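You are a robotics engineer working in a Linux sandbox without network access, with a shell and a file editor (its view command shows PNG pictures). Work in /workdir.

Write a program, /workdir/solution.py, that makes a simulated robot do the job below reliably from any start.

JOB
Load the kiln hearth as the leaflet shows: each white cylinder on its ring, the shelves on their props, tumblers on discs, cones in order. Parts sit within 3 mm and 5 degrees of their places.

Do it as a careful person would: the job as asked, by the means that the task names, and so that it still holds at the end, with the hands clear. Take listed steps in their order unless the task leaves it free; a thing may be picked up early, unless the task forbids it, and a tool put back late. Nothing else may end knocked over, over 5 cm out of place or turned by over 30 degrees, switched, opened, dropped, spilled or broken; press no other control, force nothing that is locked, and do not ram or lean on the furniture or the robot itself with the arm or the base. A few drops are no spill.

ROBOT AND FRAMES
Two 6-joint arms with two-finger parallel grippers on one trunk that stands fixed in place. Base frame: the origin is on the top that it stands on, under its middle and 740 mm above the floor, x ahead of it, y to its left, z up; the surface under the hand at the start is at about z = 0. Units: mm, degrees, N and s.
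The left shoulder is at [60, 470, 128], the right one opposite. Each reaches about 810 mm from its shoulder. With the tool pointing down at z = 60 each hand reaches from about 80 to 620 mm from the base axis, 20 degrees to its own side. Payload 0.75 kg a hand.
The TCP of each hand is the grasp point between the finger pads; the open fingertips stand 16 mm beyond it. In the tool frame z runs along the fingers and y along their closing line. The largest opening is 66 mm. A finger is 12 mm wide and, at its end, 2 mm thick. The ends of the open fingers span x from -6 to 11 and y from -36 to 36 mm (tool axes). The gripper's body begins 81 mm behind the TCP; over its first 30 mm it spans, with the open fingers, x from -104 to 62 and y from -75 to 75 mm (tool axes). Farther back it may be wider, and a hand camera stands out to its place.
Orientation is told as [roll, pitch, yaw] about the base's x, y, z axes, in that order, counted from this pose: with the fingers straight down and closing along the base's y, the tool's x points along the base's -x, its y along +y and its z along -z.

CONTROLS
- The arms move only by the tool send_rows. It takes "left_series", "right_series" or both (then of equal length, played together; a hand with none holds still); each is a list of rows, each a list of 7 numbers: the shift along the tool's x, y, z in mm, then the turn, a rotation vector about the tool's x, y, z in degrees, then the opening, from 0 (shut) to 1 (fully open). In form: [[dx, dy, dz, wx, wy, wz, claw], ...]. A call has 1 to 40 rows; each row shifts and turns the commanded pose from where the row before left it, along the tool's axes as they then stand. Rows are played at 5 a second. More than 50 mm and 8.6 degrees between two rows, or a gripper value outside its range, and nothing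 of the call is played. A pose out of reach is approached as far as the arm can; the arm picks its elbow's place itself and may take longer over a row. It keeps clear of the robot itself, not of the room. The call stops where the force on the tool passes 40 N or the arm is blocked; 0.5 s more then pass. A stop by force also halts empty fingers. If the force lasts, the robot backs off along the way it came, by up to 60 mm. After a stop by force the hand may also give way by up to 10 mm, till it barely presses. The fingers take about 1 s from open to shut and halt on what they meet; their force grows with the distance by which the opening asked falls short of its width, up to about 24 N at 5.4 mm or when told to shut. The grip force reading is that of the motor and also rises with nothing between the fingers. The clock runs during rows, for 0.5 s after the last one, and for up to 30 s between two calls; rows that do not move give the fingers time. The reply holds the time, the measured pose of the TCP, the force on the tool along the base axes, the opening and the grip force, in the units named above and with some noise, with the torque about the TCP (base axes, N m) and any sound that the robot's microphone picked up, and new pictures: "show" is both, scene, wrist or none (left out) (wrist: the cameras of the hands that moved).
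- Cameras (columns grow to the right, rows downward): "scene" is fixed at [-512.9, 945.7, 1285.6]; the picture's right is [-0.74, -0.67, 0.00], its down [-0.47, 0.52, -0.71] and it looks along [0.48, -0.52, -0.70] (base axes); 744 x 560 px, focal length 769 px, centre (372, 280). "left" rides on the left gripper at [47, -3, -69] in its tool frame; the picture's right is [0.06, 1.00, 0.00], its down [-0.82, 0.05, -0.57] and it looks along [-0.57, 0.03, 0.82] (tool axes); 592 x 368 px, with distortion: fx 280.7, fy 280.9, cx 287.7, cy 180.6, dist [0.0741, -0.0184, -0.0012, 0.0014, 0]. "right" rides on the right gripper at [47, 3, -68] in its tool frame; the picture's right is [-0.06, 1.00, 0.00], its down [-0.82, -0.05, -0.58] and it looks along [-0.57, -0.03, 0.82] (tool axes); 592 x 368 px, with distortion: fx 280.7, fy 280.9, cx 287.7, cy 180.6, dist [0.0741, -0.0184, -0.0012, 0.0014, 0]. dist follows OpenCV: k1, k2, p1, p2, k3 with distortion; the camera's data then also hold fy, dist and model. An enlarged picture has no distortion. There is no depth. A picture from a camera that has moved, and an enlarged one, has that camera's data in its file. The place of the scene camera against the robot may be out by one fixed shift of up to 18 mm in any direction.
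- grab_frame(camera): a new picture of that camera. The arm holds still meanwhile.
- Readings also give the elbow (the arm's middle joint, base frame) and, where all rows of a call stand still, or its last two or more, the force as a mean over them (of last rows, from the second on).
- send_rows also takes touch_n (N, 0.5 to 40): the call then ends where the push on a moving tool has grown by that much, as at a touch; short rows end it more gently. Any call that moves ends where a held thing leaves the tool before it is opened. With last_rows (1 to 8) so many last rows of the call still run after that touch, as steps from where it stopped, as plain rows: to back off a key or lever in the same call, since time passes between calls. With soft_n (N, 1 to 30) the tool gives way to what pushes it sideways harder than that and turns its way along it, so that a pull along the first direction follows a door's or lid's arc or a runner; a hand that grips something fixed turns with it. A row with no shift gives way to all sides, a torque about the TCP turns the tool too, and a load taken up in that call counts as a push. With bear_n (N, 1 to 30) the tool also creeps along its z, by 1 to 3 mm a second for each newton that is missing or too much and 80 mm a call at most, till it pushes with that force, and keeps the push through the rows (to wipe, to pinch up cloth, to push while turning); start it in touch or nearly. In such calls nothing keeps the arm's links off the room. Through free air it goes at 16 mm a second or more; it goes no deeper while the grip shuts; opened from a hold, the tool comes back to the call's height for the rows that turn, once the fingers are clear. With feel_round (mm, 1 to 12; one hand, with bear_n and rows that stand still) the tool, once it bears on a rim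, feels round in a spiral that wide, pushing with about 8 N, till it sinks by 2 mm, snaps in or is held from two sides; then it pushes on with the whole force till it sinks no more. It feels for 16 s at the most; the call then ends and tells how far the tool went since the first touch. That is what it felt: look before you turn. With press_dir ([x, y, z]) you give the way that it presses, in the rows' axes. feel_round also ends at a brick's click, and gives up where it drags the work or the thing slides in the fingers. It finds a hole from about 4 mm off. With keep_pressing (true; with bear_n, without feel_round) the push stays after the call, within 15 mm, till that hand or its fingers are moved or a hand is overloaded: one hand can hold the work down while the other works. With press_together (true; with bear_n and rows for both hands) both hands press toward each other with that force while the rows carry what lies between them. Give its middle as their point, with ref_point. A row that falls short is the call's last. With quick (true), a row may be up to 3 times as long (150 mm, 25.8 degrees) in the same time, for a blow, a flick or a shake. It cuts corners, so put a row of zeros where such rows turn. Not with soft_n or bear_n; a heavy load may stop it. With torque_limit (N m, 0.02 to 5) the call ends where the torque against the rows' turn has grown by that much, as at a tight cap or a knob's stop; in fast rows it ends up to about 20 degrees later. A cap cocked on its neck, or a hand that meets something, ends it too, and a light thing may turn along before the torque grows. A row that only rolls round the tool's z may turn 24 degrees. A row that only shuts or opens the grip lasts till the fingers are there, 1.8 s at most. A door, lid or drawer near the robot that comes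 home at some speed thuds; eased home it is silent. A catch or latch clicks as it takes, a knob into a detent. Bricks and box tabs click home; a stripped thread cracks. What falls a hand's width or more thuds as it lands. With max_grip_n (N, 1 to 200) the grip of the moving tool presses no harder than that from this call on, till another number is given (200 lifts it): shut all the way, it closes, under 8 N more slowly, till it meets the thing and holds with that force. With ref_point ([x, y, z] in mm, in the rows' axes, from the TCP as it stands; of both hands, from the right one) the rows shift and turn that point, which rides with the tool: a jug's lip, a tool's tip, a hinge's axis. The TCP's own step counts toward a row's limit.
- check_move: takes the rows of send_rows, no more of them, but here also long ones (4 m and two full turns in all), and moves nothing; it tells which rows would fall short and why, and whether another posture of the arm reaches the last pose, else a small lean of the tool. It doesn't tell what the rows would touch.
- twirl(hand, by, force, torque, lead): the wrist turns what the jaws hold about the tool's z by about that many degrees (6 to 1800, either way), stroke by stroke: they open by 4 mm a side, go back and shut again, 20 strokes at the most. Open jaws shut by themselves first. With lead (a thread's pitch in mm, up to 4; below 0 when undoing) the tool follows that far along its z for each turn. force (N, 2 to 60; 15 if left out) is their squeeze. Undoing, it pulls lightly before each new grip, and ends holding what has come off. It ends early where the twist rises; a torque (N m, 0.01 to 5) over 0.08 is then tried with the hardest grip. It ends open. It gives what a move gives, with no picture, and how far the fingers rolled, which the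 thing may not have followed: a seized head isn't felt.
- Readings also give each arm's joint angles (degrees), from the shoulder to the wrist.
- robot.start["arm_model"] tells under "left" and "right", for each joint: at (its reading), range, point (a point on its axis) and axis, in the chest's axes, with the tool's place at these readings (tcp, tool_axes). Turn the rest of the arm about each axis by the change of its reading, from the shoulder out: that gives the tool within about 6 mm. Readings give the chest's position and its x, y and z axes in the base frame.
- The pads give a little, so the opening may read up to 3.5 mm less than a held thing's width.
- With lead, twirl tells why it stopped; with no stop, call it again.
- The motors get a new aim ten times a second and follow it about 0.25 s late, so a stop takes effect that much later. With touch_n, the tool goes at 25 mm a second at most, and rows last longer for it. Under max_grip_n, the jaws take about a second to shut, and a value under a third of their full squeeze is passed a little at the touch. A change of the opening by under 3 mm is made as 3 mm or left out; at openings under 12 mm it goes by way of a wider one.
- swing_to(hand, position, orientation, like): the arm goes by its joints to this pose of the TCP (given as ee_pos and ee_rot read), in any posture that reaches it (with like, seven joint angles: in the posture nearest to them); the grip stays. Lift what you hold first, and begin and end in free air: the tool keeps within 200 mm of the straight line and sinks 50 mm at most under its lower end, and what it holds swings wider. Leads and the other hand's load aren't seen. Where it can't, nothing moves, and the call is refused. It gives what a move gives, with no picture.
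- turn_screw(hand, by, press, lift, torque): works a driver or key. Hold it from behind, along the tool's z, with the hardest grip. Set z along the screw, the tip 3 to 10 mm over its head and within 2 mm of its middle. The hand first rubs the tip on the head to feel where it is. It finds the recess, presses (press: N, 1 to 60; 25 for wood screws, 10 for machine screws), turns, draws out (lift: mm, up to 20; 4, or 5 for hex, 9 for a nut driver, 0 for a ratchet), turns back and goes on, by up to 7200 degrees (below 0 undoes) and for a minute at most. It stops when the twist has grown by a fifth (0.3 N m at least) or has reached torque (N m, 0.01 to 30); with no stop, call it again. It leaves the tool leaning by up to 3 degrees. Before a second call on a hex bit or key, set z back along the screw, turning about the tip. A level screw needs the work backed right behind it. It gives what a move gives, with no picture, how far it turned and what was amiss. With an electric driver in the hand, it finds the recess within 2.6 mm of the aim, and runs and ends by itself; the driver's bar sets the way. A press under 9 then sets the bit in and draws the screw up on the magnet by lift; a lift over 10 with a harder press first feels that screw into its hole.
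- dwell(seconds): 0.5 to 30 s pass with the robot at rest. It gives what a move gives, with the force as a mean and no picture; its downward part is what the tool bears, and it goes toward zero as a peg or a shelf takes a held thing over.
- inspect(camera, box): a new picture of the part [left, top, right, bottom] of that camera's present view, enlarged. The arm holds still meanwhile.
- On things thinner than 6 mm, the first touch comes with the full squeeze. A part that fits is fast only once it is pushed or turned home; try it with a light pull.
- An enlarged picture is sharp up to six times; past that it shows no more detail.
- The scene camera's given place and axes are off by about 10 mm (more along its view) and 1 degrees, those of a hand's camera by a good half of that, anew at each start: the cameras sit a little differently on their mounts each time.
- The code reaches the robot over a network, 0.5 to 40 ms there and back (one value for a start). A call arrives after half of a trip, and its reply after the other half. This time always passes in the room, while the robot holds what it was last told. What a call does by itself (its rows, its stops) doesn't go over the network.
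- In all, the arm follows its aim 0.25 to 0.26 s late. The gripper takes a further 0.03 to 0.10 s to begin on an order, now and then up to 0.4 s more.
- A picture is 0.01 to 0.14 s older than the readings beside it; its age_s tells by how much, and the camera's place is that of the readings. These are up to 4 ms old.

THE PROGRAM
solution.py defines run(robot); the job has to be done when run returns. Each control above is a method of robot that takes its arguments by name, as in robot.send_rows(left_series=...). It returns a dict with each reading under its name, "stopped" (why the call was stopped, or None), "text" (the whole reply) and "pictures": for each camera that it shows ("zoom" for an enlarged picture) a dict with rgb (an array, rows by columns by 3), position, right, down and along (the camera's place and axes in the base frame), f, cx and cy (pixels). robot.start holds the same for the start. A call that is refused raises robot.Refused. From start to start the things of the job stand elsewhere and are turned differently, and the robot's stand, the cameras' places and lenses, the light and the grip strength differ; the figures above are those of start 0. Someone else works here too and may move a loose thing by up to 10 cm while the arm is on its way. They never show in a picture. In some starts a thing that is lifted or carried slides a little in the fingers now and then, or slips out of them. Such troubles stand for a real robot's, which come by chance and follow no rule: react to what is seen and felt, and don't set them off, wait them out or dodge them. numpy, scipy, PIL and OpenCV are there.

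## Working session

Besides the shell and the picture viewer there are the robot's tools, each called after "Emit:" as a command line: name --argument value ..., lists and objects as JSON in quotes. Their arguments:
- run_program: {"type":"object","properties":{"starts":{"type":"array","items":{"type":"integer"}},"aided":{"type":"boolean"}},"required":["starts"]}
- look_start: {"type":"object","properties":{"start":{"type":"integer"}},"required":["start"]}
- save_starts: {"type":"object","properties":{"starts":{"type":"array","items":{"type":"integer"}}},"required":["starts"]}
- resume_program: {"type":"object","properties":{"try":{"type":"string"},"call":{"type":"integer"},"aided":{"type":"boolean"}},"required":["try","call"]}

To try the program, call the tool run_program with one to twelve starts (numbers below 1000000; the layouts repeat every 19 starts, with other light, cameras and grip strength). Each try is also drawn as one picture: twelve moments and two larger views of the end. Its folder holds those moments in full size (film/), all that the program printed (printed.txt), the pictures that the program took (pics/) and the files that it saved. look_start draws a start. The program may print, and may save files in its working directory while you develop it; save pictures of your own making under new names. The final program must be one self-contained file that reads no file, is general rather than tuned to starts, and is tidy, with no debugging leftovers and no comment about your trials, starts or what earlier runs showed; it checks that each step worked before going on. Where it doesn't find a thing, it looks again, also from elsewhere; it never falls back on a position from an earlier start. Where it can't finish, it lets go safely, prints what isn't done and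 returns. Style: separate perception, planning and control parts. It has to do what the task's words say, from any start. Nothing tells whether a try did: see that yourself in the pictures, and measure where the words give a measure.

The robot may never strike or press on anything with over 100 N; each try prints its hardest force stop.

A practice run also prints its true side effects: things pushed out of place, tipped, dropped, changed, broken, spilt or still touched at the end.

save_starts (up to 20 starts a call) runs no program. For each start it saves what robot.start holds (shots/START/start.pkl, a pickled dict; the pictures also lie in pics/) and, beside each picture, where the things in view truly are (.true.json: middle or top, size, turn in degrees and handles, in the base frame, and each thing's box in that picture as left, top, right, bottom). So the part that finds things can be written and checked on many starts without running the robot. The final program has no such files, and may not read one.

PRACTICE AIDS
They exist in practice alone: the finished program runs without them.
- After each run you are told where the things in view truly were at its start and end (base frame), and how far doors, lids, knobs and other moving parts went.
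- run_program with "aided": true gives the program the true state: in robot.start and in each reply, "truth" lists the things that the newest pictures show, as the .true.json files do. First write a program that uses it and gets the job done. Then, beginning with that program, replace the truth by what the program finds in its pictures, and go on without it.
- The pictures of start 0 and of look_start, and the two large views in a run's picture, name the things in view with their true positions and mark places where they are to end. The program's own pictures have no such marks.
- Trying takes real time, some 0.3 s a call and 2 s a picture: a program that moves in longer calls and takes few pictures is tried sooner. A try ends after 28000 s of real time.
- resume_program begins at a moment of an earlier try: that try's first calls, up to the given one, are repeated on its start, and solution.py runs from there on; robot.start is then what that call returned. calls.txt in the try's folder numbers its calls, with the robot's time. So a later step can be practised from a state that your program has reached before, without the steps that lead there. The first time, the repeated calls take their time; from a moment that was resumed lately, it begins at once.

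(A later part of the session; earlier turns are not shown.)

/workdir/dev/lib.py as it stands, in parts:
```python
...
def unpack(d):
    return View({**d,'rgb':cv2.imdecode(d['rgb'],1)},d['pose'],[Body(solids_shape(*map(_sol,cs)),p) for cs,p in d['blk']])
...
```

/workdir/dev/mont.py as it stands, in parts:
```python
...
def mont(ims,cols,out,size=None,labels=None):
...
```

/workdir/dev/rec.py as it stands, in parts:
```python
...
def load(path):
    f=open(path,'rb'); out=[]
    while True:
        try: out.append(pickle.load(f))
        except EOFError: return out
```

```bash
cd /workdir; cat src/c_vision.py src/d1_calibration.py
```

```text
# ======================================================================================================
# Perception: pictures and the fitting of models to their edges
# ======================================================================================================

FAINT_EDGE = 0.022     # change of colour per pixel, as a share of the brightness, at which an edge begins to count
EDGE_ERROR = 0.9       # pixels; generous, since the errors of neighbouring samples are alike


def camera_pose(picture):
    left, _, right = np.linalg.svd(np.column_stack([picture["right"], picture["down"], picture["along"]]))
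    return make_pose(left @ right, picture["position"])


def sample(image, pixels):
    pixels = pixels.astype(np.float32).reshape(-1, pixels.shape[-2], 2) if pixels.ndim > 2 else pixels[None]
    return cv2.remap(image, pixels.astype(np.float32), None, cv2.INTER_LINEAR, borderMode=cv2.BORDER_CONSTANT)


class View:
    """An undistorted picture with its camera's pose and the robot's own bodies that may block it."""

    def __init__(self, picture, pose, blockers=()):
        self.rgb = np.asarray(picture["rgb"], np.uint8)
        self.focal = float(picture["f"])
        self.centre = np.array([picture["cx"], picture["cy"]]) - 0.5
        self.size = np.array(self.rgb.shape[1::-1])
        self.pose = pose
        self.blockers = list(blockers)
        colour = cv2.GaussianBlur(self.rgb.astype(np.float32), (0, 0), 0.8)
        self.grey = cv2.cvtColor(colour, cv2.COLOR_RGB2GRAY).astype(np.uint8)
        level = 8 * (cv2.blur(self.grey.astype(np.float32), (7, 7)) + 40)[..., None]
        dx, dy = (cv2.Sobel(colour, cv2.CV_32F, *order) / level for order in ((1, 0), (0, 1)))
        self.tensor = cv2.GaussianBlur(np.dstack([dot(dx, dx), dot(dx, dy), dot(dy, dy)]), (0, 0), 0.8)
        self.charts = {}

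    @property
    def eye(self):
        return self.pose[:3, 3]

    @cached_property
    def clear(self):
        """A coarse map of the picture: 1 where the robot does not block it."""
        columns, rows = (np.linspace(0, size, size // 6, endpoint=False) + 3 for size in self.size)
        pixels = np.stack(np.meshgrid(columns, rows), -1)
        ground = self.on_level(pixels.reshape(-1, 2), 0.0)
        blocked = np.any([body.hides(ground, self.eye, 1.5) for body in self.blockers] + [ground[:, 0] > 1e4], axis=0)
        return (~blocked).reshape(pixels.shape[:2]).astype(np.float32)

    def project(self, points):
        """Pixels and depths of points."""
        local = (points - self.eye) @ self.pose[:3, :3]
        return self.focal * local[..., :2] / np.maximum(local[..., 2:], 1.0) + self.centre, local[..., 2]

    def rays(self, pixels):
        flat = (np.asarray(pixels, float) - self.centre) / self.focal
        return np.concatenate([flat, np.ones_like(flat[..., :1])], -1) @ self.pose[:3, :3].T

    def on_level(self, pixels, z):
        rays = self.rays(pixels)
        return self.eye + rays * ((z - self.eye[2]) / np.minimum(rays[..., 2:], -1e-3))

    def contains(self, points, border=3):
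        pixels, depth = self.project(points)
        return (depth > 20) & np.all((pixels > border) & (pixels < self.size - 1 - border), axis=-1)

    def sees(self, points, others=(), margin=1.0):
        seen = self.contains(points)
        for body in [*self.blockers, *others]:
            if seen.any():
                seen[seen] = ~body.hides(points[seen] + 2.5 * margin * unit(self.eye - points[seen]), self.eye, margin)
        return seen

    def edge_normals(self, points, tangents):
        """Pixels of edge points, the edges' normals in the picture, and the pixels moved per mm of shift."""
        pixels, depth = self.project(points)
        step = unit(self.project(points + 0.1 * tangents)[0] - pixels)
        normals = step[..., ::-1] * [1, -1]
        inward = -dot(normals, pixels - self.centre)[..., None] / self.focal
        gain = np.concatenate([normals, inward], -1) * (self.focal / np.maximum(depth, 1.0))[..., None]
        return pixels, normals, gain @ self.pose[:3, :3].T

    def edge_strength(self, pixels, normals):
        """How strongly the colour changes along the normals (and not across them) at rows of pixels."""
        nx, ny = normals[:, :1], normals[:, 1:]
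        xx, xy, yy = np.moveaxis(sample(self.tensor, pixels), -1, 0)
        across = nx * nx * xx + 2 * nx * ny * xy + ny * ny * yy
        return np.sqrt(np.maximum(4 * across - 3 * (xx + yy), 0))


@dataclass
class Edges:
    """Edge samples in the base frame."""
    points: np.ndarray
    tangents: np.ndarray
    outward: np.ndarray
    bright: np.ndarray
    weights: np.ndarray


def visible_edges(view, bodies, others=(), shift=np.eye(4)):
    """The edge samples of the bodies, moved by the shift, that the view shows."""
    moved = [Body(body.shape, shift @ body.pose) for body in bodies]
    found = []
    for body in moved:
        eye = transform(inverse(body.pose), view.eye)
        points, *directions, weights = body.shape.edges_seen_from(eye)
        keep = (weights > 0) & view.contains(transform(body.pose, points))
        if len(body.shape.solids) > 1 and keep.any():
            lifted = points[keep] + 0.5 * unit(eye - points[keep])
            keep[keep] = ~np.any([solid.blocks(lifted, eye, -0.8) for solid in body.shape.solids], axis=0)
        if keep.any():
            keep[keep] = view.sees(transform(body.pose, points[keep]), [*others, *(b for b in moved if b is not body)])
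        found.append([transform(body.pose, points[keep]), *(d[keep] @ body.pose[:3, :3].T for d in directions),
                      weights[keep]])
    return Edges(*(np.concatenate(column) for column in zip(*found)))


def match_edges(view, edges, shift, reach):
    """For each sample: the pixels to the likeliest picture edge within the reach (mm), and how sure it is."""
    points, rotation = transform(shift, edges.points), shift[:3, :3]
    pixels, normals, gain = view.edge_normals(points, edges.tangents @ rotation.T)
    spread = np.clip(0.5 * reach * np.linalg.norm(gain, axis=1), 1.0, 30.0)[:, None]
    span = int(2 * spread.max()) + 2
    offsets = np.arange(-span, span + 1.0)
    rows = pixels[:, None] + offsets[:, None] * normals[:, None]
    strength = view.edge_strength(rows, normals)
    brighter = np.sign(dot(gain, edges.bright @ rotation.T))[:, None]
    before, middle, after = strength[:, :-2], strength[:, 1:-1], strength[:, 2:]
    peaks = (middle > before) & (middle >= after) & (np.abs(offsets[1:-1]) < 2 * spread + 1)
    grey = sample(view.grey, rows).astype(float)
    peaks &= brighter * (grey[:, 2:] - grey[:, :-2]) >= 0
    rating = peaks * middle ** 0.7 * np.exp(-0.5 * (offsets[1:-1] / spread) ** 2)
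    best = np.arange(len(points)), rating.argmax(1)
    curve = np.minimum(before[best] - 2 * middle[best] + after[best], -1e-9)
    distance = offsets[1:-1][best[1]] + np.clip(0.5 * (before[best] - after[best]) / curve, -0.5, 0.5)
    sure = peaks[best] * middle[best] ** 2 / (middle[best] ** 2 + FAINT_EDGE ** 2)
    return points, gain, distance, sure, spread[:, 0]


@dataclass
class Fit:
    """The motion that brings models onto the pictures, and how well the pictures bear it out."""
    shift: np.ndarray
    pivot: np.ndarray
    information: np.ndarray
    support: float
    evidence: float


def register(views, bodies, pivot, spread, reach, others=(), start=np.eye(4)):
    """Find the rigid motion of the bodies that best lays their edges on those in the views.

    The spread says how far the motion may be expected to go: six standard deviations or their covariance.
    """
    spread = np.asarray(spread, float)
    prior = np.diag(spread ** -2.0) if spread.ndim == 1 else np.linalg.inv(spread)
    twist = twist_between(np.eye(4), start, pivot)
    reaches = [reach * 0.6 ** i for i in range(12) if reach * 0.6 ** i > 0.6] + [0.6, 0.5]
    for stage, reach in enumerate(reaches):
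        shift = motion(twist, pivot)
        if stage in (0, len(reaches) // 2):
            seen = [(view, visible_edges(view, bodies, others, shift)) for view in views]
            seen, seen_at = [(view, edges) for view, edges in seen if len(edges.points)], inverse(shift)
        if not seen:
            return Fit(start, pivot, np.zeros((6, 6)), 0.0, 0.0)
        matches = [match_edges(view, edges, shift @ seen_at, reach) for view, edges in seen]
        points, gain, distance, sure, width = (np.concatenate(column) for column in zip(*matches))
        weights = np.concatenate([edges.weights for _, edges in seen])
        jacobian = np.hstack([gain, np.radians(cross(points - pivot - twist[:3], gain))])
        noise = np.maximum(EDGE_ERROR, 0.2 * np.linalg.norm(gain, axis=1))
        step = np.zeros(6)
        for narrowing in (1.5, 0.8, 0.6, 0.5):
            miss = (distance - jacobian @ step) / np.maximum(narrowing * width, 0.7)
            trust = weights * sure / (1 + miss ** 2) ** 2 / noise ** 2
            information = jacobian.T @ (jacobian * trust[:, None])
            step = np.linalg.solve(information + prior, jacobian.T @ (trust * distance) - prior @ twist)
        twist = np.concatenate([twist[:3] + step[:3], turn_vector(turn(step[3:]) @ turn(twist[3:]))])
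    agree = weights * sure * np.exp(-0.5 * ((distance - jacobian @ step) / (1.2 * noise)) ** 2)
    return Fit(motion(twist, pivot), pivot, information, agree.sum() / weights.sum(), agree.sum())


DIRECTIONS = 12


def edge_chart(view, cell):
    """Per edge direction and cell of pixels: how far the picture speaks for (+) or against (-) an edge there."""
    if cell not in view.charts:
        xx, xy, yy = np.moveaxis(view.tensor, -1, 0)
        angles = np.arange(DIRECTIONS) * np.pi / DIRECTIONS
        kernel = np.ones((cell, cell), np.uint8)
        layers = []
        for c, s in zip(np.cos(angles).astype(np.float32), np.sin(angles).astype(np.float32)):
            power = np.maximum(8 * (c * c * xx + 2 * c * s * xy + s * s * yy) - 7 * (xx + yy), 0)
            power = cv2.dilate(power, kernel, anchor=(0, 0))[::cell, ::cell]
            layer = power / (power + FAINT_EDGE ** 2)
            layer = np.maximum(layer, 0.6 * cv2.dilate(layer, np.ones((3, 3), np.uint8)))
            layers.append(layer - 0.6 * cv2.blur(layer, (11, 11)) - 0.2)
        chart = np.array(layers, np.float32)
        chart *= cv2.resize(view.clear, chart.shape[:0:-1], interpolation=cv2.INTER_AREA)
        view.charts[cell] = np.pad(chart, ((0, 0), (1, 1), (1, 1)))
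    return view.charts[cell]


def rate_poses(view, shape, poses, offsets, step, samples=70):
    """The evidence in one view for the shape at each pose (rows) moved by each offset (columns)."""
    rotations, positions = poses[:, :3, :3], poses[:, :3, 3]
    depth = view.project(positions.mean(0))[1]
    if depth < 40:
        return np.zeros((len(poses), len(offsets)))
    cell = int(np.clip(round(step * view.focal / depth), 1, 24))
    chart = edge_chart(view, cell)
    eyes = np.einsum("kji,kj->ki", rotations, view.eye - positions)
    points, tangents, _, _, weights = shape.thinned(2 * samples).edges_seen_from(eyes)
    strongest = np.argsort(-weights, axis=1, kind="stable")[:, :int((weights > 0).sum(1).max())]
    weights = np.take_along_axis(weights, strongest, 1).astype(np.float32)
    points = np.take_along_axis(points, strongest[..., None], 1) @ rotations.transpose(0, 2, 1) + positions[:, None]
    normals = view.edge_normals(points, tangents[strongest] @ rotations.transpose(0, 2, 1))[1]
    layer = np.round(np.arctan2(normals[..., 1], normals[..., 0]) / np.pi * DIRECTIONS).astype(np.int32) % DIRECTIONS
    local = ((points - view.eye) @ view.pose[:3, :3]).astype(np.float32)
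    moves = (offsets @ view.pose[:3, :3]).astype(np.float32)
    origin = ((view.centre + 0.5) / cell + 1).astype(np.float32)
    _, height, width = chart.shape
    ratings = np.empty((len(poses), len(offsets)))
    batch = max(1, 100000 // (len(offsets) * local.shape[1]))
    for first in range(0, len(poses), batch):
        rows = slice(first, first + batch)
        x, y, z = (local[rows, None, :, i] + moves[:, i, None] for i in range(3))
        scale = np.float32(view.focal / cell) / np.maximum(z, 10)
        column = np.clip(x * scale + origin[0], 0, width - 1).astype(np.int32)
        row = np.clip(y * scale + origin[1], 0, height - 1).astype(np.int32)
        found = chart.ravel()[(layer[rows, None] * height + row) * width + column]
        ratings[rows] = (found @ weights[rows, :, None])[..., 0]
    return ratings


# ======================================================================================================
# Perception: the cameras, and their calibration on the hearth
# ======================================================================================================

class Camera:
    """Takes enlarged pictures, which are free of distortion, around given points."""

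    def __init__(self, robot, name):
        self.robot, self.name = robot, name
        picture = robot.start["pictures"][name]
        self.size = np.array(picture["rgb"].shape[1::-1], float)
        self.focal, self.centre = picture["f"], np.array([picture["cx"], picture["cy"]])
        self.radial = picture.get("dist", (0, 0))[:2]

    def box_around(self, points, padding):
        local = transform(inverse(self.pose), points)
        flat = np.clip(local[:, :2] / np.maximum(local[:, 2:], 1), -1.2, 1.2)
        square = dot(flat, flat)[:, None]
        pixels = self.centre + self.focal * flat * (1 + self.radial[0] * square + self.radial[1] * square ** 2)
        pixels = np.clip(pixels, 0, self.size)
        share = np.clip(((np.ptp(pixels, axis=0) * padding + 10) / self.size).max(), 1 / 6, 1)
        corner = np.clip((pixels.min(0) + pixels.max(0) - share * self.size) / 2, 0, (1 - share) * self.size)
        return np.concatenate([corner, corner + share * self.size])

    def picture(self, box):
        return self.robot.inspect(camera=self.name, box=[int(round(v)) for v in box])["pictures"]["zoom"]

    def view(self, points, padding=1.1):
        return self.view_of_box(self.box_around(points, padding))

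    def tiles(self, split):
        """The whole picture as split x split enlarged views."""
        size = self.size / split
        return [self.view_of_box([*size * (i, j), *size * (i + 1, j + 1)]) for i in range(split) for j in range(split)]


class SceneCamera(Camera):
    def __init__(self, robot, arms):
        super().__init__(robot, "scene")
        self.arms = arms
        self.given = self.pose = camera_pose(robot.start["pictures"]["scene"])

    def view_of_box(self, box):
        picture = self.picture(box)
        blockers = STAND + [body for arm in self.arms for body in arm.bodies()]
        return View(picture, self.pose @ inverse(self.given) @ camera_pose(picture), blockers)


class WristCamera(Camera):
    def __init__(self, robot, arm):
        super().__init__(robot, arm.hand)
        self.arm = arm

    @property
    def pose(self):
        return self.arm.model.camera(self.arm.joints)

    def view_of_box(self, box):
        arm, picture = self.arm, self.picture(box)
        arm.joints = solve_joints(arm.side, camera_pose(picture) @ inverse(arm.model.given_mount))
        fingers = [Body(solids_shape(*body.shape.solids[:2]), body.pose) for body in arm.bodies()[-2:]]
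        return View(picture, self.pose, fingers + STAND)


def level_grid(centre, half_x, half_y, step):
    xs, ys = (np.arange(-int(half / step), int(half / step) + 1) * step for half in (half_x, half_y))
    return np.array([(centre[0] + x, centre[1] + y, 0) for x in xs for y in ys], float)


def best_ratings(ratings, offsets, count, apart):
    """Row and column of the best ratings whose offsets lie apart from each other."""
    rows, best = ratings.argmax(0), ratings.max(0)
    chosen = []
    while len(chosen) < count and best.max() > 0:
        column = best.argmax()
        chosen.append((rows[column], column))
        best = np.where(np.linalg.norm(offsets - offsets[column], axis=1) < apart, -1, best)
    return chosen


def find_hearth(view, others=()):
    """Look all over the middle of the table; returns the hearth's pose as the view has it, and its support."""
    centre, step = np.array([340.0, 0, 0]), 8.0
    poses = np.array([flat_pose(*centre, yaw) for yaw in np.arange(-40, 41, 4)])
    offsets = level_grid((0, 0), 220, 300, step)
    ratings = rate_poses(view, HEARTH, poses, offsets, step, 130)
    found = [(np.eye(4), 0.0)]
    for row, column in best_ratings(ratings, offsets, 6, 14):
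        pose = shifted(poses[row], offsets[column])
        fit = register([view], [Body(HEARTH, pose)], pose[:3, 3], (20, 20, 15, 2, 2, 4), 9, others)
        found.append((fit.shift @ pose, fit.support * min(1.0, fit.evidence / 200)))
    return max(found, key=lambda entry: entry[1])


@dataclass
class Sighting:
    """Where a camera was in the hearth's frame, and the whitening of that measure's error about the hearth."""
    camera: np.ndarray
    whitening: np.ndarray
    joints: np.ndarray = None


def sight_hearth(view, hearth, others=()):
    """Measure the camera against the hearth; the view's own pose may be off by several degrees."""
    sweep = itertools.product(np.arange(-8, 8.1), np.arange(-8, 8.1), (-6, -3, 0, 3, 6))
    shifts = np.array([motion(np.concatenate([[0, 0, 0], view.pose[:3, :3] @ v]), view.eye) for v in sweep])
    step = np.linalg.norm(view.eye - hearth.position) * np.radians(0.9)
    ratings = rate_poses(view, hearth.shape, shifts @ hearth.pose, np.zeros((1, 3)), step, 150)[:, 0]
    fits = [register([view], [hearth], hearth.position, (40, 40, 40, 5, 5, 5), 1.6 * step, others, shifts[index])
            for index in np.argsort(-ratings)[:4]]
    fit = max(fits, key=lambda f: f.evidence)
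    if fit.support < 0.55 or fit.evidence < 200:
        return None
    covariance = np.linalg.inv(fit.information) + np.diag([0.15] * 3 + [0.05] * 3) ** 2
    return Sighting(inverse(fit.shift @ hearth.pose) @ view.pose, np.linalg.cholesky(np.linalg.inv(covariance)).T)


def calibrate(models, sightings, hearth_pose):
    """The arm models and the hearth's level pose that explain each arm's sightings best."""
    level = np.array([*hearth_pose[:2, 3], yaw_of(hearth_pose)])
    spread = np.concatenate([ArmModel.SPREAD] * len(models) + [[60, 60, 6]])

    def unpack(values):
        errors = np.split(values[:-3] * spread[:-3], len(models))
        x, y, yaw = level + values[-3:] * spread[-3:]
        return [ArmModel(m.side, m.given_mount, e) for m, e in zip(models, errors)], flat_pose(x, y, 0, yaw)

    def misses(values):
        trial_models, hearth = unpack(values)
        rows = []
        for model, seen in zip(trial_models, sightings):
            cameras = model.camera(np.reshape([s.joints for s in seen], (-1, 6)))
            rows += [s.whitening @ twist_between(camera, hearth @ s.camera, hearth[:3, 3])
                     for camera, s in zip(cameras, seen)]
        return np.array(rows)

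    values = np.concatenate([m.errors for m in models] + [np.zeros(3)]) / spread
    trust = np.ones((sum(map(len, sightings)), 1))
    for power in (0.5, 0.5, 0.5, 1, 1):
        now = misses(values)
        jacobian = np.array([((misses(values + 1e-3 * axis) - now) * 1e3 * trust).ravel()
                             for axis in np.eye(len(values))]).T
        step = np.linalg.solve(jacobian.T @ jacobian + np.eye(len(values)),
                               -jacobian.T @ (now * trust).ravel() - values)
        values = values + step
        trust = (1 + (misses(values) ** 2).mean(1, keepdims=True) / 4) ** -power
    return unpack(values)


def place_scene_camera(camera, sighting, hearth):
    """The scene camera's pose, from its sighting of the hearth and from where it is said to be."""
    seen = hearth.pose @ sighting.camera

    def misses(twist):
        pose = motion(twist, camera.given[:3, 3]) @ camera.given
        return np.concatenate([sighting.whitening @ twist_between(pose, seen, hearth.position),
                               twist / [15, 15, 15, 1.2, 1.2, 1.2]])

    return motion(least_squares(misses, np.zeros(6), diff_step=1e-4).x, camera.given[:3, 3]) @ camera.given
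```

```bash
cd /workdir; cat src/e1_routes.py src/f1_arm.py src/g1_cell.py dev/lib.py dev/rec.py dev/m1.py dev/mont.py dev/plot.py
```

```text
# ======================================================================================================
# Planning: clearances, routes and viewpoints
# ======================================================================================================

def clearance(shape, poses, obstacles, limit=40.0):
    """For each pose of the shape, its least distance to the obstacles, up to the limit."""
    least = np.full(len(poses), float(limit))
    for solid in shape.solids:
        centres = transform_each(poses, solid.centre[None])[:, 0]
        for body in obstacles:
            frame = inverse(body.pose)
            for other in body.shape.solids:
                near = other.distance(transform(frame, centres)) - solid.radius < least
                if near.any():
                    points = transform_each(frame @ poses[near], solid.surface)
                    least[near] = np.minimum(least[near], other.distance(points).min(1))
    return least


def arm_clearance(model, joints, opening, obstacles, load=None, limit=40.0):
    """For rows of joint angles, the least distance to the obstacles of the arm and of its load (a body in its tool)."""
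    frames = model.frames(joints)
    moving = arm_bodies(frames, opening)
    if load is not None:
        moving.append(Body(load.shape, frames[:, 6] @ load.pose))
    upper_arm, rest = moving[0], moving[1:]
    gaps = [clearance(upper_arm.shape, upper_arm.pose, [body for body in obstacles if body not in STAND], limit)]
    return np.min(gaps + [clearance(body.shape, body.pose, obstacles, limit) for body in rest], axis=0)


def paced(side, path, stride):
    """A path of joint angles cut into rows of about the stride (mm), shorter ones at its start and end."""
    fine = np.vstack([np.linspace(a, b, int(np.abs(b - a).max() / 2) + 2) for a, b in zip(path, path[1:])])
    tools = link_frames(side, fine)[:, 6]
    shift = np.linalg.norm(np.diff(tools[:, :3, 3], axis=0), axis=1)
    swing = np.linalg.norm(np.diff(tools[:, :3, :3], axis=0), axis=(1, 2)) * np.degrees(0.5 ** 0.5)
    done = np.concatenate([[0], np.cumsum(np.maximum(shift, 5.5 * swing) + 1e-6)])
    count = int(done[-1] / stride + min(2.0, done[-1] / 6)) + 1
    strides = np.minimum(np.minimum(np.arange(1, count + 1) / 2.5, np.arange(count, 0, -1) / 3), 1)
    marks = np.cumsum(strides) / strides.sum() * done[-1]
    return np.column_stack([np.interp(marks, done, column) for column in fine.T])


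def raised(joints, angle):
    """The posture with the arm swung up at its shoulder and the tool pointing much as before."""
    change = angle * np.array([0, -1, 0, 0, np.cos(np.radians(joints[3])), 0])
    return np.clip(joints + change, np.minimum(USABLE_JOINTS[0], joints), np.maximum(USABLE_JOINTS[1], joints))


def plan_route(model, start, goal, opening, obstacles, load=None, margin=28.0):
    """Joint angles that lead to the goal, as low as keeps the margin; None if there is no such route."""
    angles = sorted(itertools.product((0, 7, 15, 26, 40), repeat=2), key=lambda pair: sum(pair) + max(pair))
    for wanted in (margin, 0.5 * margin):
        for up, down in angles:
            corners = np.array([start, raised(start, up), raised(goal, down), goal])
            path = np.vstack([start, paced(model.side, corners, 22.0)])
            gaps = arm_clearance(model, path, opening, obstacles, load, wanted + 1)
            gone = np.concatenate([[0], np.cumsum(np.linalg.norm(np.diff(model.tool(path)[:, :3, 3], axis=0), axis=1))])
            needed = np.minimum(np.minimum(gaps[0] + 0.08 * gone, gaps[-1] + 0.08 * (gone[-1] - gone)) - 2, wanted)
            if np.all(gaps >= needed):
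                return corners[1:]
    return None


def travel(start, goals):
    """How long the way from one posture to others is, in degrees of the large joints."""
    return np.linalg.norm((goals - start) * [1, 1, 0.8, 0.5, 0.5, 0.35], axis=-1)


def viewpoints(model, target, distances, slants):
    """The postures in which the hand's camera is aimed at the target; slants count from the vertical."""
    cameras = []
    for slant, bearing, spin in itertools.product(slants, range(0, 360, 30), range(0, 360, 30)):
        rotation = turn(Z * bearing) @ turn(Y * (180 + slant)) @ turn(Z * spin)
        cameras += [make_pose(rotation, target - distance * rotation[:, 2]) for distance in distances]
    joints = model.joints(np.array(cameras) @ inverse(model.mount))
    return joints[joint_room(joints) > 4]


def calibration_postures(model, target, start, obstacles, count):
    """Postures that together tell the most about the arm's errors, in an order that keeps the way short."""
    joints = viewpoints(model, target, (270, 340, 430, 540), (8, 25, 40, 55))
    joints = joints[np.random.default_rng(0).permutation(len(joints))[:500]]
    joints = joints[arm_clearance(model, joints, WIDEST, obstacles) >= 40]
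    cameras = model.camera(joints)
    weights = 300 / np.linalg.norm(cameras[:, :3, 3] - target, axis=1)[:, None, None] / np.repeat([0.3, 0.12], 3)
    effects = []
    for errors in model.errors + 0.01 * np.diag(ArmModel.SPREAD):
        change = ArmModel(model.side, model.given_mount, errors).camera(joints) @ np.linalg.inv(cameras)
        shifts = transform_each(change, target[None])[:, 0] - target
        effects.append(100 * np.hstack([shifts, turn_vector(change[:, :3, :3])]))
    effects = np.stack(effects, 1) * weights
    gains, known, chosen = effects @ np.swapaxes(effects, 1, 2), np.eye(len(ArmModel.SPREAD)), []
    for _ in range(min(count, len(joints))):
        best = np.linalg.slogdet(known + gains)[1].argmax()
        known, gains[best] = known + gains[best], 0
        chosen.append(joints[best])
    ordered = [start]
    while chosen:
        ordered.append(chosen.pop(travel(ordered[-1], np.array(chosen)).argmin()))
    return ordered[1:]


# ======================================================================================================
# Control: one arm
# ======================================================================================================

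class Trouble(Exception):
    """A step did not go as planned."""


def read_tool(reply, hand):
    rotation = Rotation.from_euler("xyz", reply[f"{hand}_ee_rot"], degrees=True).as_matrix()
    return make_pose(rotation @ np.diag([-1.0, 1.0, -1.0]), reply[f"{hand}_ee_pos"])


def rows_between(start, end):
    """Shifts and turns, along the tool's axes and within a row's limits, that lead from one pose to another."""
    twist = twist_between(start, end)
    count = int(max(np.linalg.norm(twist[:3]) / 48, np.linalg.norm(twist[3:]) / 8.3)) + 1
    poses = [blend(start, end, i / count) for i in range(count + 1)]
    steps = [inverse(a) @ b for a, b in zip(poses, poses[1:])]
    return [[*step[:3, 3].tolist(), *turn_vector(step[:3, :3]).tolist()] for step in steps]


class Arm:
    """An arm's readings and motions.

    Each joint sags under its command and stops short of it by its friction. So the command leads by the sag
    and, while the joint is to turn, by the friction's band. Both are learnt from every free motion.
    """

    BAND = np.array([0.1, 0.9, 0.4, 0.07, 0.1, 0.1])
    NEGLIGIBLE = np.array([0.05, 0.08, 0.12, 0.08, 0.08, 0.2])

    def __init__(self, robot, hand):
        self.robot, self.hand, self.side = robot, hand, SIDES[hand]
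        self.command = read_tool(robot.start, hand)
        self.model = ArmModel(self.side, inverse(self.command) @ camera_pose(robot.start["pictures"][hand]))
        self.sag, self.band = np.array([0, -1.0, -0.35, 0, -0.1, 0]), self.BAND
        self.asked_opening = WIDEST
        self.note(robot.start)

    def note(self, reply):
        self.joints = solve_joints(self.side, read_tool(reply, self.hand))
        self.opening = reply[f"{self.hand}_finger_gap"]
        self.force = np.array(reply[f"{self.hand}_wrist_force"])
        self.reply = reply

    @property
    def tool(self):
        return self.model.tool(self.joints)

    def bodies(self):
        return arm_bodies(self.model.frames(self.joints), self.opening)

    def send(self, rows, **options):
        """Play rows; after a stop the command is where the tool stands."""
        for first in range(0, len(rows), 40):
            series = [[*row, self.asked_opening / WIDEST] for row in rows[first:first + 40]]
            reply = self.robot.send_rows(**{f"{self.hand}_series": series}, show="none", **options)
            self.note(reply)
            if reply["stopped"] or "short" in reply["text"]:
                self.command = read_tool(reply, self.hand)
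                raise Trouble(f"the {self.hand} arm stopped: {reply['stopped'] or 'a row fell short'}")

    def play(self, waypoints, free=True):
        """Lead the joints through the waypoints, one for each row, and leave them at rest within their bands."""
        trail = np.vstack([[self.joints] * 3, waypoints])
        ways = np.clip((trail[3:] - trail[:-3]) / self.NEGLIGIBLE, -1, 1) ** 3
        leads = np.vstack([ways, ways[-1], np.zeros(6)]) * self.band + self.sag
        rows = []
        for command in link_frames(self.side, np.vstack([waypoints, [waypoints[-1]] * 2]) + leads)[:, 6]:
            rows += rows_between(self.command, command)
            self.command = command
        self.send(rows)
        if free:
            short, far = waypoints[-1] - self.joints, np.abs(trail[-1] - trail[0]).max() > 12
            self.sag = self.sag + (0.9 if far else 0.45) * np.abs(ways[-1]) * short
            self.band = np.clip(self.band + (not far) * 0.15 * ways[-1] * short, 0.5 * self.BAND, 1.6 * self.BAND)

    def follow(self, path, stride=40.0, free=True):
        """Go along a path of joint angles."""
        self.play(paced(self.side, np.vstack([self.joints, path]), stride), free)

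    def glide(self, tool, stride=8.0, free=True):
        """Go in a straight line to a pose of the tool."""
        path = self.model.joints(straight_line(self.tool, tool))
        if np.isnan(path).any():
            raise Trouble(f"the {self.hand} arm can't reach that far")
        self.follow(path[1:], stride, free)

    def settle(self, tool, within=0.6):
        """Bring the tool, which is already near, precisely to a pose."""
        for _ in range(7):
            miss = twist_between(self.tool, tool)
            if np.linalg.norm(miss * [1, 1, 0.7, 0.8, 0.8, 0.8]) < within:
                break
            self.glide(tool, 5.0)
            within *= 1.12

    def anchor(self):
        """Give the arm a command that is known exactly, where it stands."""
        position, orientation = (list(self.reply[f"{self.hand}_ee_{name}"]) for name in ("pos", "rot"))
        self.command = read_tool(self.reply, self.hand)
        self.note(self.robot.swing_to(hand=self.hand, position=position, orientation=orientation,
                                      like=list(self.reply[f"{self.hand}_joint angles"])))

    def set_fingers(self, opening, squeeze=200.0):
        """Open or shut the fingers while the arm holds still."""
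        self.asked_opening = float(np.clip(opening, 0, WIDEST))
        self.send([[0.0] * 6] * 3, max_grip_n=squeeze)


# ======================================================================================================
# Control: both arms, their cameras and what is known of the table
# ======================================================================================================

class Cell:
    def __init__(self, robot):
        self.arms = [Arm(robot, hand) for hand in SIDES]
        self.cameras = {arm: WristCamera(robot, arm) for arm in self.arms}
        self.scene = SceneCamera(robot, self.arms)
        self.hearth = None
        self.unseen = [Body(solids_shape(block((-100, -900, 0), (900, 900, 110)),
                                         block((500, -350, 0), (900, 350, 330))), np.eye(4))]

    def obstacles(self, arm):
        others = [body for other in self.arms if other is not arm for body in other.bodies()]
        return [TABLE, *STAND, *self.unseen, *others]

    def go(self, arm, goal, load=None):
        """Take an arm round everything known to a posture."""
        route = plan_route(arm.model, arm.joints, goal, arm.opening, self.obstacles(arm), load)
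        if route is None:
            raise Trouble(f"the {arm.hand} arm has no free way")
        arm.follow(route, 42.0 if load is None else 28.0)

    def park(self, arm):
        if travel(arm.joints, PARKED) > 8:
            self.go(arm, PARKED)

    def calibrate(self):
        for arm in self.arms:
            arm.anchor()
        for arm in self.arms:
            self.park(arm)
        pose, support = find_hearth(self.scene.tiles(1)[0])
        self.hearth = Body(HEARTH, pose)
        scene_sighting = sight_hearth(self.scene.view(self.hearth.corners, 1.3), self.hearth)
        self.hearth.pose = flat_pose(*pose[:2, 3], 0, yaw_of(pose))
        sightings = [[] for _ in self.arms]
        for arm, seen in zip(self.arms, sightings):
            target = self.hearth.position + Z * HEARTH_TOP
            for posture in calibration_postures(arm.model, target, arm.joints, self.obstacles(arm), 10):
                self.go(arm, posture)
                view = self.cameras[arm].view(self.hearth.corners, 1.1 if len(seen) > 2 else 1.7)
                sighting = sight_hearth(view, self.hearth)
                if sighting:
                    sighting.joints = arm.joints
                    seen.append(sighting)
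                    models, self.hearth.pose = calibrate([a.model for a in self.arms], sightings, self.hearth.pose)
                    for each, model in zip(self.arms, models):
                        each.model = model
            self.park(arm)
        self.scene.pose = place_scene_camera(self.scene, scene_sighting, self.hearth)
        self.sightings = sightings

    def look_from_above(self, arm, target, distance=380):
        postures = viewpoints(arm.model, target, (distance,), (10, 25, 35))
        postures = postures[np.argsort(travel(arm.joints, postures))[:60]]
        postures = postures[arm_clearance(arm.model, postures, WIDEST, self.obstacles(arm)) >= 40]
        if not len(postures):
            return []
        self.go(arm, postures[0])
        return self.cameras[arm].tiles(2)
import glob,pickle,sys,time
for _f in sorted(glob.glob('/workdir/src/*.py')):
    exec(compile(open(_f).read(),_f,'exec'),globals())
from mont import mont
np.set_printoptions(precision=2,suppress=True,linewidth=180)
def undist(p):
    if 'dist' not in p: return p
    K=np.array([[p['f'],0,p['cx']-.5],[0,p['fy'],p['cy']-.5],[0,0,1]]);K2=K.copy();K2[1,1]=p['f']
    return {**p,'rgb':cv2.undistort(p['rgb'],K,np.array(p['dist']),None,K2)}
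def draw(view,bodies,others=(),col=(0,0,255),im=None,k=1):
    if im is None: im=cv2.resize(view.rgb[:,:,::-1],None,fx=k,fy=k,interpolation=cv2.INTER_CUBIC)
    if not bodies: return im
    e=visible_edges(view,bodies,others)
    for u,w in zip(view.project(e.points)[0],e.weights):
        u=(u+.5)*k-.5
        cv2.circle(im,(int(u[0]*16),int(u[1]*16)),14,col if w>0.4 else (255,0,255),-1,cv2.LINE_AA,4)
    return im
def pack(v):
    return dict(rgb=cv2.imencode('.png',v.rgb)[1],f=v.focal,cx=v.centre[0]+.5,cy=v.centre[1]+.5,pose=v.pose,blk=[([s.corners for s in b.shape.solids],b.pose) for b in v.blockers])
_SC={}
def _sol(c):
    k=c.tobytes()
    if k not in _SC: _SC[k]=Solid(c)
    return _SC[k]
def unpack(d):
    return View({**d,'rgb':cv2.imdecode(d['rgb'],1)},d['pose'],[Body(solids_shape(*map(_sol,cs)),p) for cs,p in d['blk']])
def ortho(views,x0,x1,y0,y1,z,k=2.0,grid=50):
    """top view: up = +x, left = +y; median of views"""
    xs=x1-(np.arange(int((x1-x0)*k))+.5)/k; ys=y1-(np.arange(int((y1-y0)*k))+.5)/k
    P=np.stack(np.broadcast_arrays(xs[:,None],ys[None],z),-1).astype(np.float32); A=0;W=1e-6
    for v in views:
        u,d=v.project(P); u=u.astype(np.float32)
        im=cv2.remap(v.rgb,u,None,cv2.INTER_LINEAR).astype(np.float32)
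        cl=cv2.resize(v.clear,tuple(v.size),interpolation=cv2.INTER_NEAREST)
        ok=(cv2.remap(cl,u,None,cv2.INTER_LINEAR)>.99)&(d>30); w=(ok*np.abs(unit(P-v.eye)[...,2])**8)[...,None]; A=A+im*w; W=W+w
    import warnings; warnings.simplefilter('ignore')
    im=(A/W).astype(np.uint8)[:,:,::-1].copy()
    if grid:
        for x in range(int(np.ceil(x0/grid))*grid,int(x1),grid):
            r=int((x1-x)*k); im[r:r+1,::4]=(255,0,0); cv2.putText(im,str(x),(0,r),0,.4,(255,0,0))
        for y in range(int(np.ceil(y0/grid))*grid,int(y1),grid):
            c=int((y1-y)*k); im[::4,c:c+1]=(255,0,0); cv2.putText(im,str(y),(c,10),0,.4,(255,0,0))
    return im
"""records every call to calls.pkl (streamed)"""
import pickle,time,cv2,numpy as np
class Rec:
    def __init__(s,robot,keep=True):
        s.r=robot; s.start=robot.start; s.Refused=robot.Refused; s.f=open('calls.pkl','wb'); s.n=0; s.t=0; s.keep=keep
        pickle.dump(('start',{},robot.start),s.f)
    def __getattr__(s,name):
        def call(**kw):
            t=time.time(); s.n+=1
            try: r=getattr(s.r,name)(**kw)
            except s.Refused as e:
                pickle.dump((name,kw,'REFUSED '+str(e)),s.f); s.f.flush(); raise
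            s.t+=time.time()-t
            if s.keep: pickle.dump((name,kw,r),s.f); s.f.flush()
            return r
        return call
def load(path):
    f=open(path,'rb'); out=[]
    while True:
        try: out.append(pickle.load(f))
        except EOFError: return out
from lib import *
def hearth(p):
    s=Shape(3.0)
    s.add_box(rectangle(p['px'],250),26,46,0,(0,1,1))
    for n in ('w','m','n'): s.add_ring(p[n+'r'],p['rw'],p[n+'x'],p[n+'y'],46)
    for a in (1,-1):
        for b in (1,-1): s.add_recess(rectangle(p['kx'],p['ky'],a*p['cx'],b*p['cy']),46,0.5)
    return s
P=dict(px=174,wr=31,mr=26,nr=21,rw=1.6,wx=43,wy=0,mx=-43,my=-34,nx=-43,ny=40,kx=58,ky=30,cx=43,cy=94)
def measure(groups,build,P,iters=4,names=None,spread=(20,20,20,3,3,3)):
    """groups: list of [views, pose]; free: each group's pose and the dims"""
    names=names or list(P)
    for it in range(iters):
        sh=build(P); H=np.zeros((len(names),)*2); b=np.zeros(len(names)); sup=[]
        var=[build({**P,n:P[n]+1e-3}) for n in names]
        for g in groups:
            views,pose=g[:2]; oth=g[2] if len(g)>2 else ()
            f=register(views,[Body(sh,pose)],pose[:3,3],spread,2.0,oth); g[1]=pose=f.shift@pose; sup.append(f.support)
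            Js=[];ds=[];ws=[]
            for v in views:
                eye=transform(inverse(pose),v.eye)
                pts,t,o,br,w=sh.edges_seen_from(eye)
                e=visible_edges(v,[Body(sh,pose)],oth)
                if not len(e.points): continue
                from scipy.spatial import cKDTree
                idx=cKDTree(transform(pose,pts)).query(e.points)[1]
                p_,gain,d,sure,wd=match_edges(v,e,np.eye(4),1.0)
                D=[dot(((x.edges_seen_from(eye)[0]-pts)[idx]/1e-3)@pose[:3,:3].T,gain) if len(x.samples)==len(sh.samples) else 0*d for x in var]
                Js.append(np.column_stack([gain,np.radians(cross(p_-pose[:3,3],gain)),*D]));ds.append(d)
                ws.append(e.weights*sure/(1+(d/wd)**2)**2/np.maximum(.9,.2*np.linalg.norm(gain,axis=1))**2)
            J=np.vstack(Js);d=np.concatenate(ds);w=np.concatenate(ws)
            A=J.T@(J*w[:,None]);A[:6,:6]+=np.diag(np.array(spread,float)**-2);r=J.T@(w*d);K=A[6:,:6]@np.linalg.inv(A[:6,:6])
            H+=A[6:,6:]-K@A[:6,6:]; b+=r[6:]-K@r[:6]
        H+=np.eye(len(names))*0.3
        s=np.linalg.solve(H,b)
        for n,x in zip(names,s): P[n]+=x
    print({n:(round(float(P[n]),2),round(float(e),2)) for n,e in zip(names,np.sqrt(np.diag(np.linalg.inv(H))))},np.array(sup))
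if __name__=='__main__':
    groups=[]
    for s,(x,y,yaw) in {16:(356,36,3),6:(354,44,3),10:(343,90,-2)}.items():
        L=pickle.load(open(f'/workdir/runs/006_start{s}/log.pkl','rb'))
        zs=[r['pictures']['zoom'] for k,a,r in L if k=='zoom'][:5]
        vs=[View(p,camera_pose(p)) for p in zs]
        pose=flat_pose(x,y,0,yaw)@flat_pose(16,0,0)
        sh=hearth(P); best=None
        for dx in (-30,-15,0,15,30):
            for dy in (-30,-15,0,15,30):
                f=register(vs[:1],[Body(sh,shifted(pose,[dx,dy,0]))],pose[:3,3],(30,30,10,.5,.5,2),12)
                if best is None or f.support>best[0]: best=f.support,f.shift@shifted(pose,[dx,dy,0])
        print(best[0],twist_between(pose,best[1]))
        groups.append([vs,best[1]])
    measure(groups,hearth,P)
    mont([draw(g[0][i],[Body(hearth(P),g[1])]) for g,i in ((groups[1],0),(groups[2],1))],2,'/workdir/pics/m.png')
import sys,glob,cv2,numpy as np
def mont(ims,cols,out,size=None,labels=None):
    if size: ims=[cv2.resize(i,size,interpolation=cv2.INTER_AREA) for i in ims]
    H=max(i.shape[0] for i in ims);W=max(i.shape[1] for i in ims)
    rows=(len(ims)+cols-1)//cols
    M=np.zeros((rows*H,cols*W,3),np.uint8)
    for k,i in enumerate(ims):
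        y,x=k//cols*H,k%cols*W
        M[y:y+i.shape[0],x:x+i.shape[1]]=i
        if labels: cv2.putText(M,str(labels[k]),(x+4,y+16),0,0.5,(0,0,255),2)
    cv2.imwrite(out,M)
if __name__=='__main__':
    cols=int(sys.argv[1]); fs=sys.argv[2:]
    size=None
    if 'x' in fs[0] and fs[0][0].isdigit(): size=tuple(map(int,fs[0].split('x'))); fs=fs[1:]
    mont([cv2.imread(f) for f in fs],cols,'/workdir/pics/m.png',size,[f.split('/')[-1][:-4] for f in fs])
import numpy as np,cv2
def plot(series,W=500,H=260,title=''):
    im=np.full((H,W,3),255,np.uint8); cols=[(0,0,0),(0,0,255),(255,0,0),(0,160,0),(200,0,200),(0,160,200)]
    lo=min(np.min(s) for s in series); hi=max(np.max(s) for s in series)+1e-9
    for s,c in zip(series,cols):
        p=np.column_stack([np.linspace(30,W-5,len(s)),H-10-(np.array(s)-lo)/(hi-lo)*(H-25)]).astype(np.int32)
        cv2.polylines(im,[p],False,c,1,cv2.LINE_AA)
        for u in p: cv2.circle(im,tuple(int(x) for x in u),1,c,-1)
    cv2.putText(im,f'{title} {lo:.2f}..{hi:.2f}',(2,12),0,0.45,(0,0,0),1); return im
```

View /workdir/start0/pics/000_scene.png

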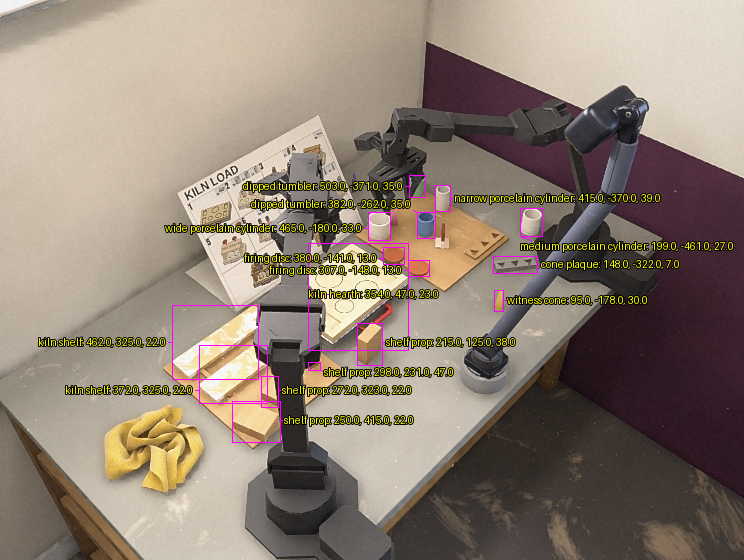

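```bash
cd /workdir; cat layouts.txt | head -60; ls pics runs data; cat > dev/t1.py <<'E'
from lib import *
S=pickle.load(open('/workdir/data/s1.pkl','rb'))
vs=[unpack(d) for d in S['leaf_right']+S['leaf_scene']]
mont([v.rgb[:,:,::-1] for v in vs],2,'/workdir/pics/m.png')
E
cd dev; python t1.py
```

```text
== 0 [-512.9  945.7 1285.6] [282.9, 213.7, 315.4] [340.8, -96.5, 228.4] [0.0, -0.2, 127.8]
   cone plaque [148.0, -322.0, 7.0] [100.0, 30.0, 14.0] 53.0 0 [0.0, 14.0] 
   dipped tumbler [382.0, -262.0, 35.0] [42.0, 42.0, 52.0] -90.0 0 [9.0, 61.0] 
   dipped tumbler [503.0, -371.0, 35.0] [42.0, 42.0, 52.0] -103.0 0 [9.0, 61.0] 
   firing disc [307.0, -148.0, 13.0] [52.0, 52.0, 8.0] -86.0 0 [9.0, 17.0] 
   firing disc [380.0, -141.0, 13.0] [52.0, 52.0, 8.0] -106.0 0 [9.0, 17.0] 
   kiln hearth [354.0, 47.0, 23.0] [254.0, 210.0, 46.0] -89.0 0 [0.0, 46.0] 
   kiln shelf [372.0, 325.0, 22.0] [226.0, 58.0, 10.0] -90.0 0 [17.0, 27.0] 
   kiln shelf [462.0, 325.0, 22.0] [226.0, 58.0, 10.0] -90.0 0 [17.0, 27.0] 
   medium porcelain cylinder [199.0, -461.0, 27.0] [46.0, 46.0, 54.0] 112.0 0 [0.0, 54.0] 
   narrow porcelain cylinder [415.0, -370.0, 39.0] [36.0, 36.0, 60.0] 114.0 0 [9.0, 69.0] 
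   shelf prop [215.0, 125.0, 38.0] [26.0, 54.0, 75.0] -172.0 0 [0.0, 75.0] 
   shelf prop [250.0, 415.0, 22.0] [26.0, 54.0, 75.0] -114.0 90 [9.0, 35.0] 
   shelf prop [272.0, 323.0, 22.0] [26.0, 54.0, 75.0] 153.0 90 [9.0, 35.0] 
   shelf prop [298.0, 231.0, 47.0] [26.0, 54.0, 75.0] -95.0 0 [9.0, 84.0] 
   wide porcelain cylinder [465.0, -180.0, 33.0] [56.0, 56.0, 48.0] -90.0 0 [9.0, 57.0] 
   witness cone [95.0, -178.0, 30.0] [18.0, 16.0, 60.0] -40.0 0 [0.0, 60.0] 
== 1 [-475.3  708.1 1546.7] [290.2, 1.8, 227.2] [274.7, -315.8, 331.1] [-0.1, 0.0, 128.0]
   cone plaque [253.0, -347.0, 16.0] [100.0, 30.0, 14.0] -66.0 0 [9.0, 23.0] 
   dipped tumbler [332.0, -412.0, 35.0] [42.0, 42.0, 52.0] -90.0 0 [9.0, 61.0] 
   dipped tumbler [344.0, -351.0, 35.0] [42.0, 42.0, 52.0] -169.0 0 [9.0, 61.0] 
   firing disc [62.0, -321.0, 4.0] [52.0, 52.0, 8.0] -156.0 0 [0.0, 8.0] 
   firing disc [501.0, -464.0, 4.0] [52.0, 52.0, 8.0] 176.0 0 [0.0, 8.0] 
   kiln hearth [280.0, -113.0, 23.0] [254.0, 210.0, 46.0] -93.0 0 [0.0, 46.0] 
   kiln shelf [322.0, 175.0, 22.0] [226.0, 58.0, 10.0] -90.0 0 [17.0, 27.0] 
   kiln shelf [412.0, 175.0, 22.0] [226.0, 58.0, 10.0] -90.0 0 [17.0, 27.0] 
   medium porcelain cylinder [592.0, -568.0, 27.0] [46.0, 46.0, 54.0] 4.0 0 [0.0, 54.0] 
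   shelf prop [94.0, 255.0, 38.0] [26.0, 54.0, 75.0] 10.0 0 [0.0, 75.0] 
   shelf prop [102.0, 160.0, 38.0] [26.0, 54.0, 75.0] -15.0 0 [0.0, 75.0] 
   shelf prop [181.0, 171.0, 47.0] [26.0, 54.0, 75.0] -72.0 0 [9.0, 84.0] 
   shelf prop [249.0, 270.0, 47.0] [26.0, 54.0, 75.0] -126.0 0 [9.0, 84.0] 
   wide porcelain cylinder [255.0, -451.0, 33.0] [56.0, 56.0, 48.0] 5.0 0 [9.0, 57.0] 
   witness cone [361.0, -587.0, 2.0] [18.0, 16.0, 60.0] -175.0 93 [-11.0, 16.0] 
   witness cone [454.0, -611.0, 30.0] [18.0, 16.0, 60.0] -170.0 0 [0.0, 60.0] 
== 2 [-522.2  762.  1437.4] [326.5, 138.2, 253.3] [330.4, -129.2, 267.6] [-0.0, -0.1, 128.0]
   cone plaque [147.0, -184.0, 7.0] [100.0, 30.0, 14.0] -130.0 0 [0.0, 14.0] 
   dipped tumbler [382.0, -262.0, 35.0] [42.0, 42.0, 52.0] -90.0 0 [9.0, 61.0] 
   dipped tumbler [392.0, -182.0, 35.0] [42.0, 42.0, 52.0] -49.0 0 [9.0, 61.0] 
   firing disc [260.0, -435.0, 4.0] [52.0, 52.0, 8.0] -120.0 0 [0.0, 8.0] 
   firing disc [305.0, -177.0, 13.0] [52.0, 52.0, 8.0] -90.0 0 [9.0, 17.0] 
   kiln hearth [357.0, 36.0, 23.0] [254.0, 210.0, 46.0] -92.0 0 [0.0, 46.0] 
   kiln shelf [372.0, 325.0, 22.0] [226.0, 58.0, 10.0] -90.0 0 [17.0, 27.0] 
   kiln shelf [462.0, 325.0, 22.0] [226.0, 58.0, 10.0] -90.0 0 [17.0, 27.0] 
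   medium porcelain cylinder [425.0, -347.0, 36.0] [46.0, 46.0, 54.0] -169.0 0 [9.0, 63.0] 
   narrow porcelain cylinder [583.0, -307.0, 30.0] [36.0, 36.0, 60.0] -55.0 0 [0.0, 60.0] 
   shelf prop [168.0, 314.0, 38.0] [26.0, 54.0, 75.0] -113.0 0 [0.0, 75.0] 
   shelf prop [199.0, 129.0, 38.0] [26.0, 54.0, 75.0] -17.0 0 [0.0, 75.0] 
   shelf prop [200.0, 349.0, 38.0] [26.0, 54.0, 75.0] -180.0 0 [0.0, 75.0] 
   shelf prop [272.0, 274.0, 47.0] [26.0, 54.0, 75.0] 83.0 0 [9.0, 84.0] 
   wide porcelain cylinder [312.0, -257.0, 33.0] [56.0, 56.0, 48.0] -157.0 0 [9.0, 57.0] 
   witness cone [150.0, -314.0, 30.0] [18.0, 16.0, 60.0] 62.0 0 [0.0, 60.0] 
== 3 [-159.2  566.7 1245.3] [349.2, 60.6, 227.4] [352.3, -225.5, 229.7] [-0.1, -0.1, 127.9]
   cone plaque [452.0, -238.0, 16.0] [100.0, 30.0, 14.0] 179.0 0 [9.0, 23.0] 
   dipped tumbler [382.0, -362.0, 35.0] [42.0, 42.0, 52.0] -90.0 0 [9.0, 61.0] 
   dipped tumbler [440.0, -303.0, 35.0] [42.0, 42.0, 52.0] 103.0 0 [9.0, 61.0] 
   firing disc [111.0, -288.0, 4.0] [52.0, 52.0, 8.0] 86.0 0 [0.0, 8.0] 
   firing disc [578.0, -458.0, 4.0] [52.0, 52.0, 8.0] 50.0 0 [0.0, 8.0] 
   kiln hearth [351.0, -69.0, 23.0] [254.0, 210.0, 46.0] -89.0 0 [0.0, 46.0] 
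   kiln shelf [372.0, 225.0, 22.0] [226.0, 58.0, 10.0] -90.0 0 [17.0, 27.0] 
   kiln shelf [462.0, 225.0, 22.0] [226.0, 58.0, 10.0] -90.0 0 [17.0, 27.0] 
data:
s0.pkl
s1.pkl
s11.pkl
s12.pkl
s13.pkl
s14.pkl
s15.pkl
s16.pkl
s2.pkl
s3.pkl
s4.pkl
s5.pkl
s6.pkl
s7.pkl
s8.pkl
s9.pkl

pics:
all0.png
all1.png
all2.png
all3.png
leaf.png
m.png

runs:
002_start1
003_start16
004_start16
005_start16
006_start10
006_start16
006_start6
007_start16
008_start16
009_start16
010_start16
011_start16
012_start0
013_start1
013_start2
013_start3
013_start4
013_start5
013_start6
014_start10
014_start11
014_start12
014_start13
014_start14
014_start15
014_start16
014_start17
014_start18
014_start7
014_start8
014_start9
```

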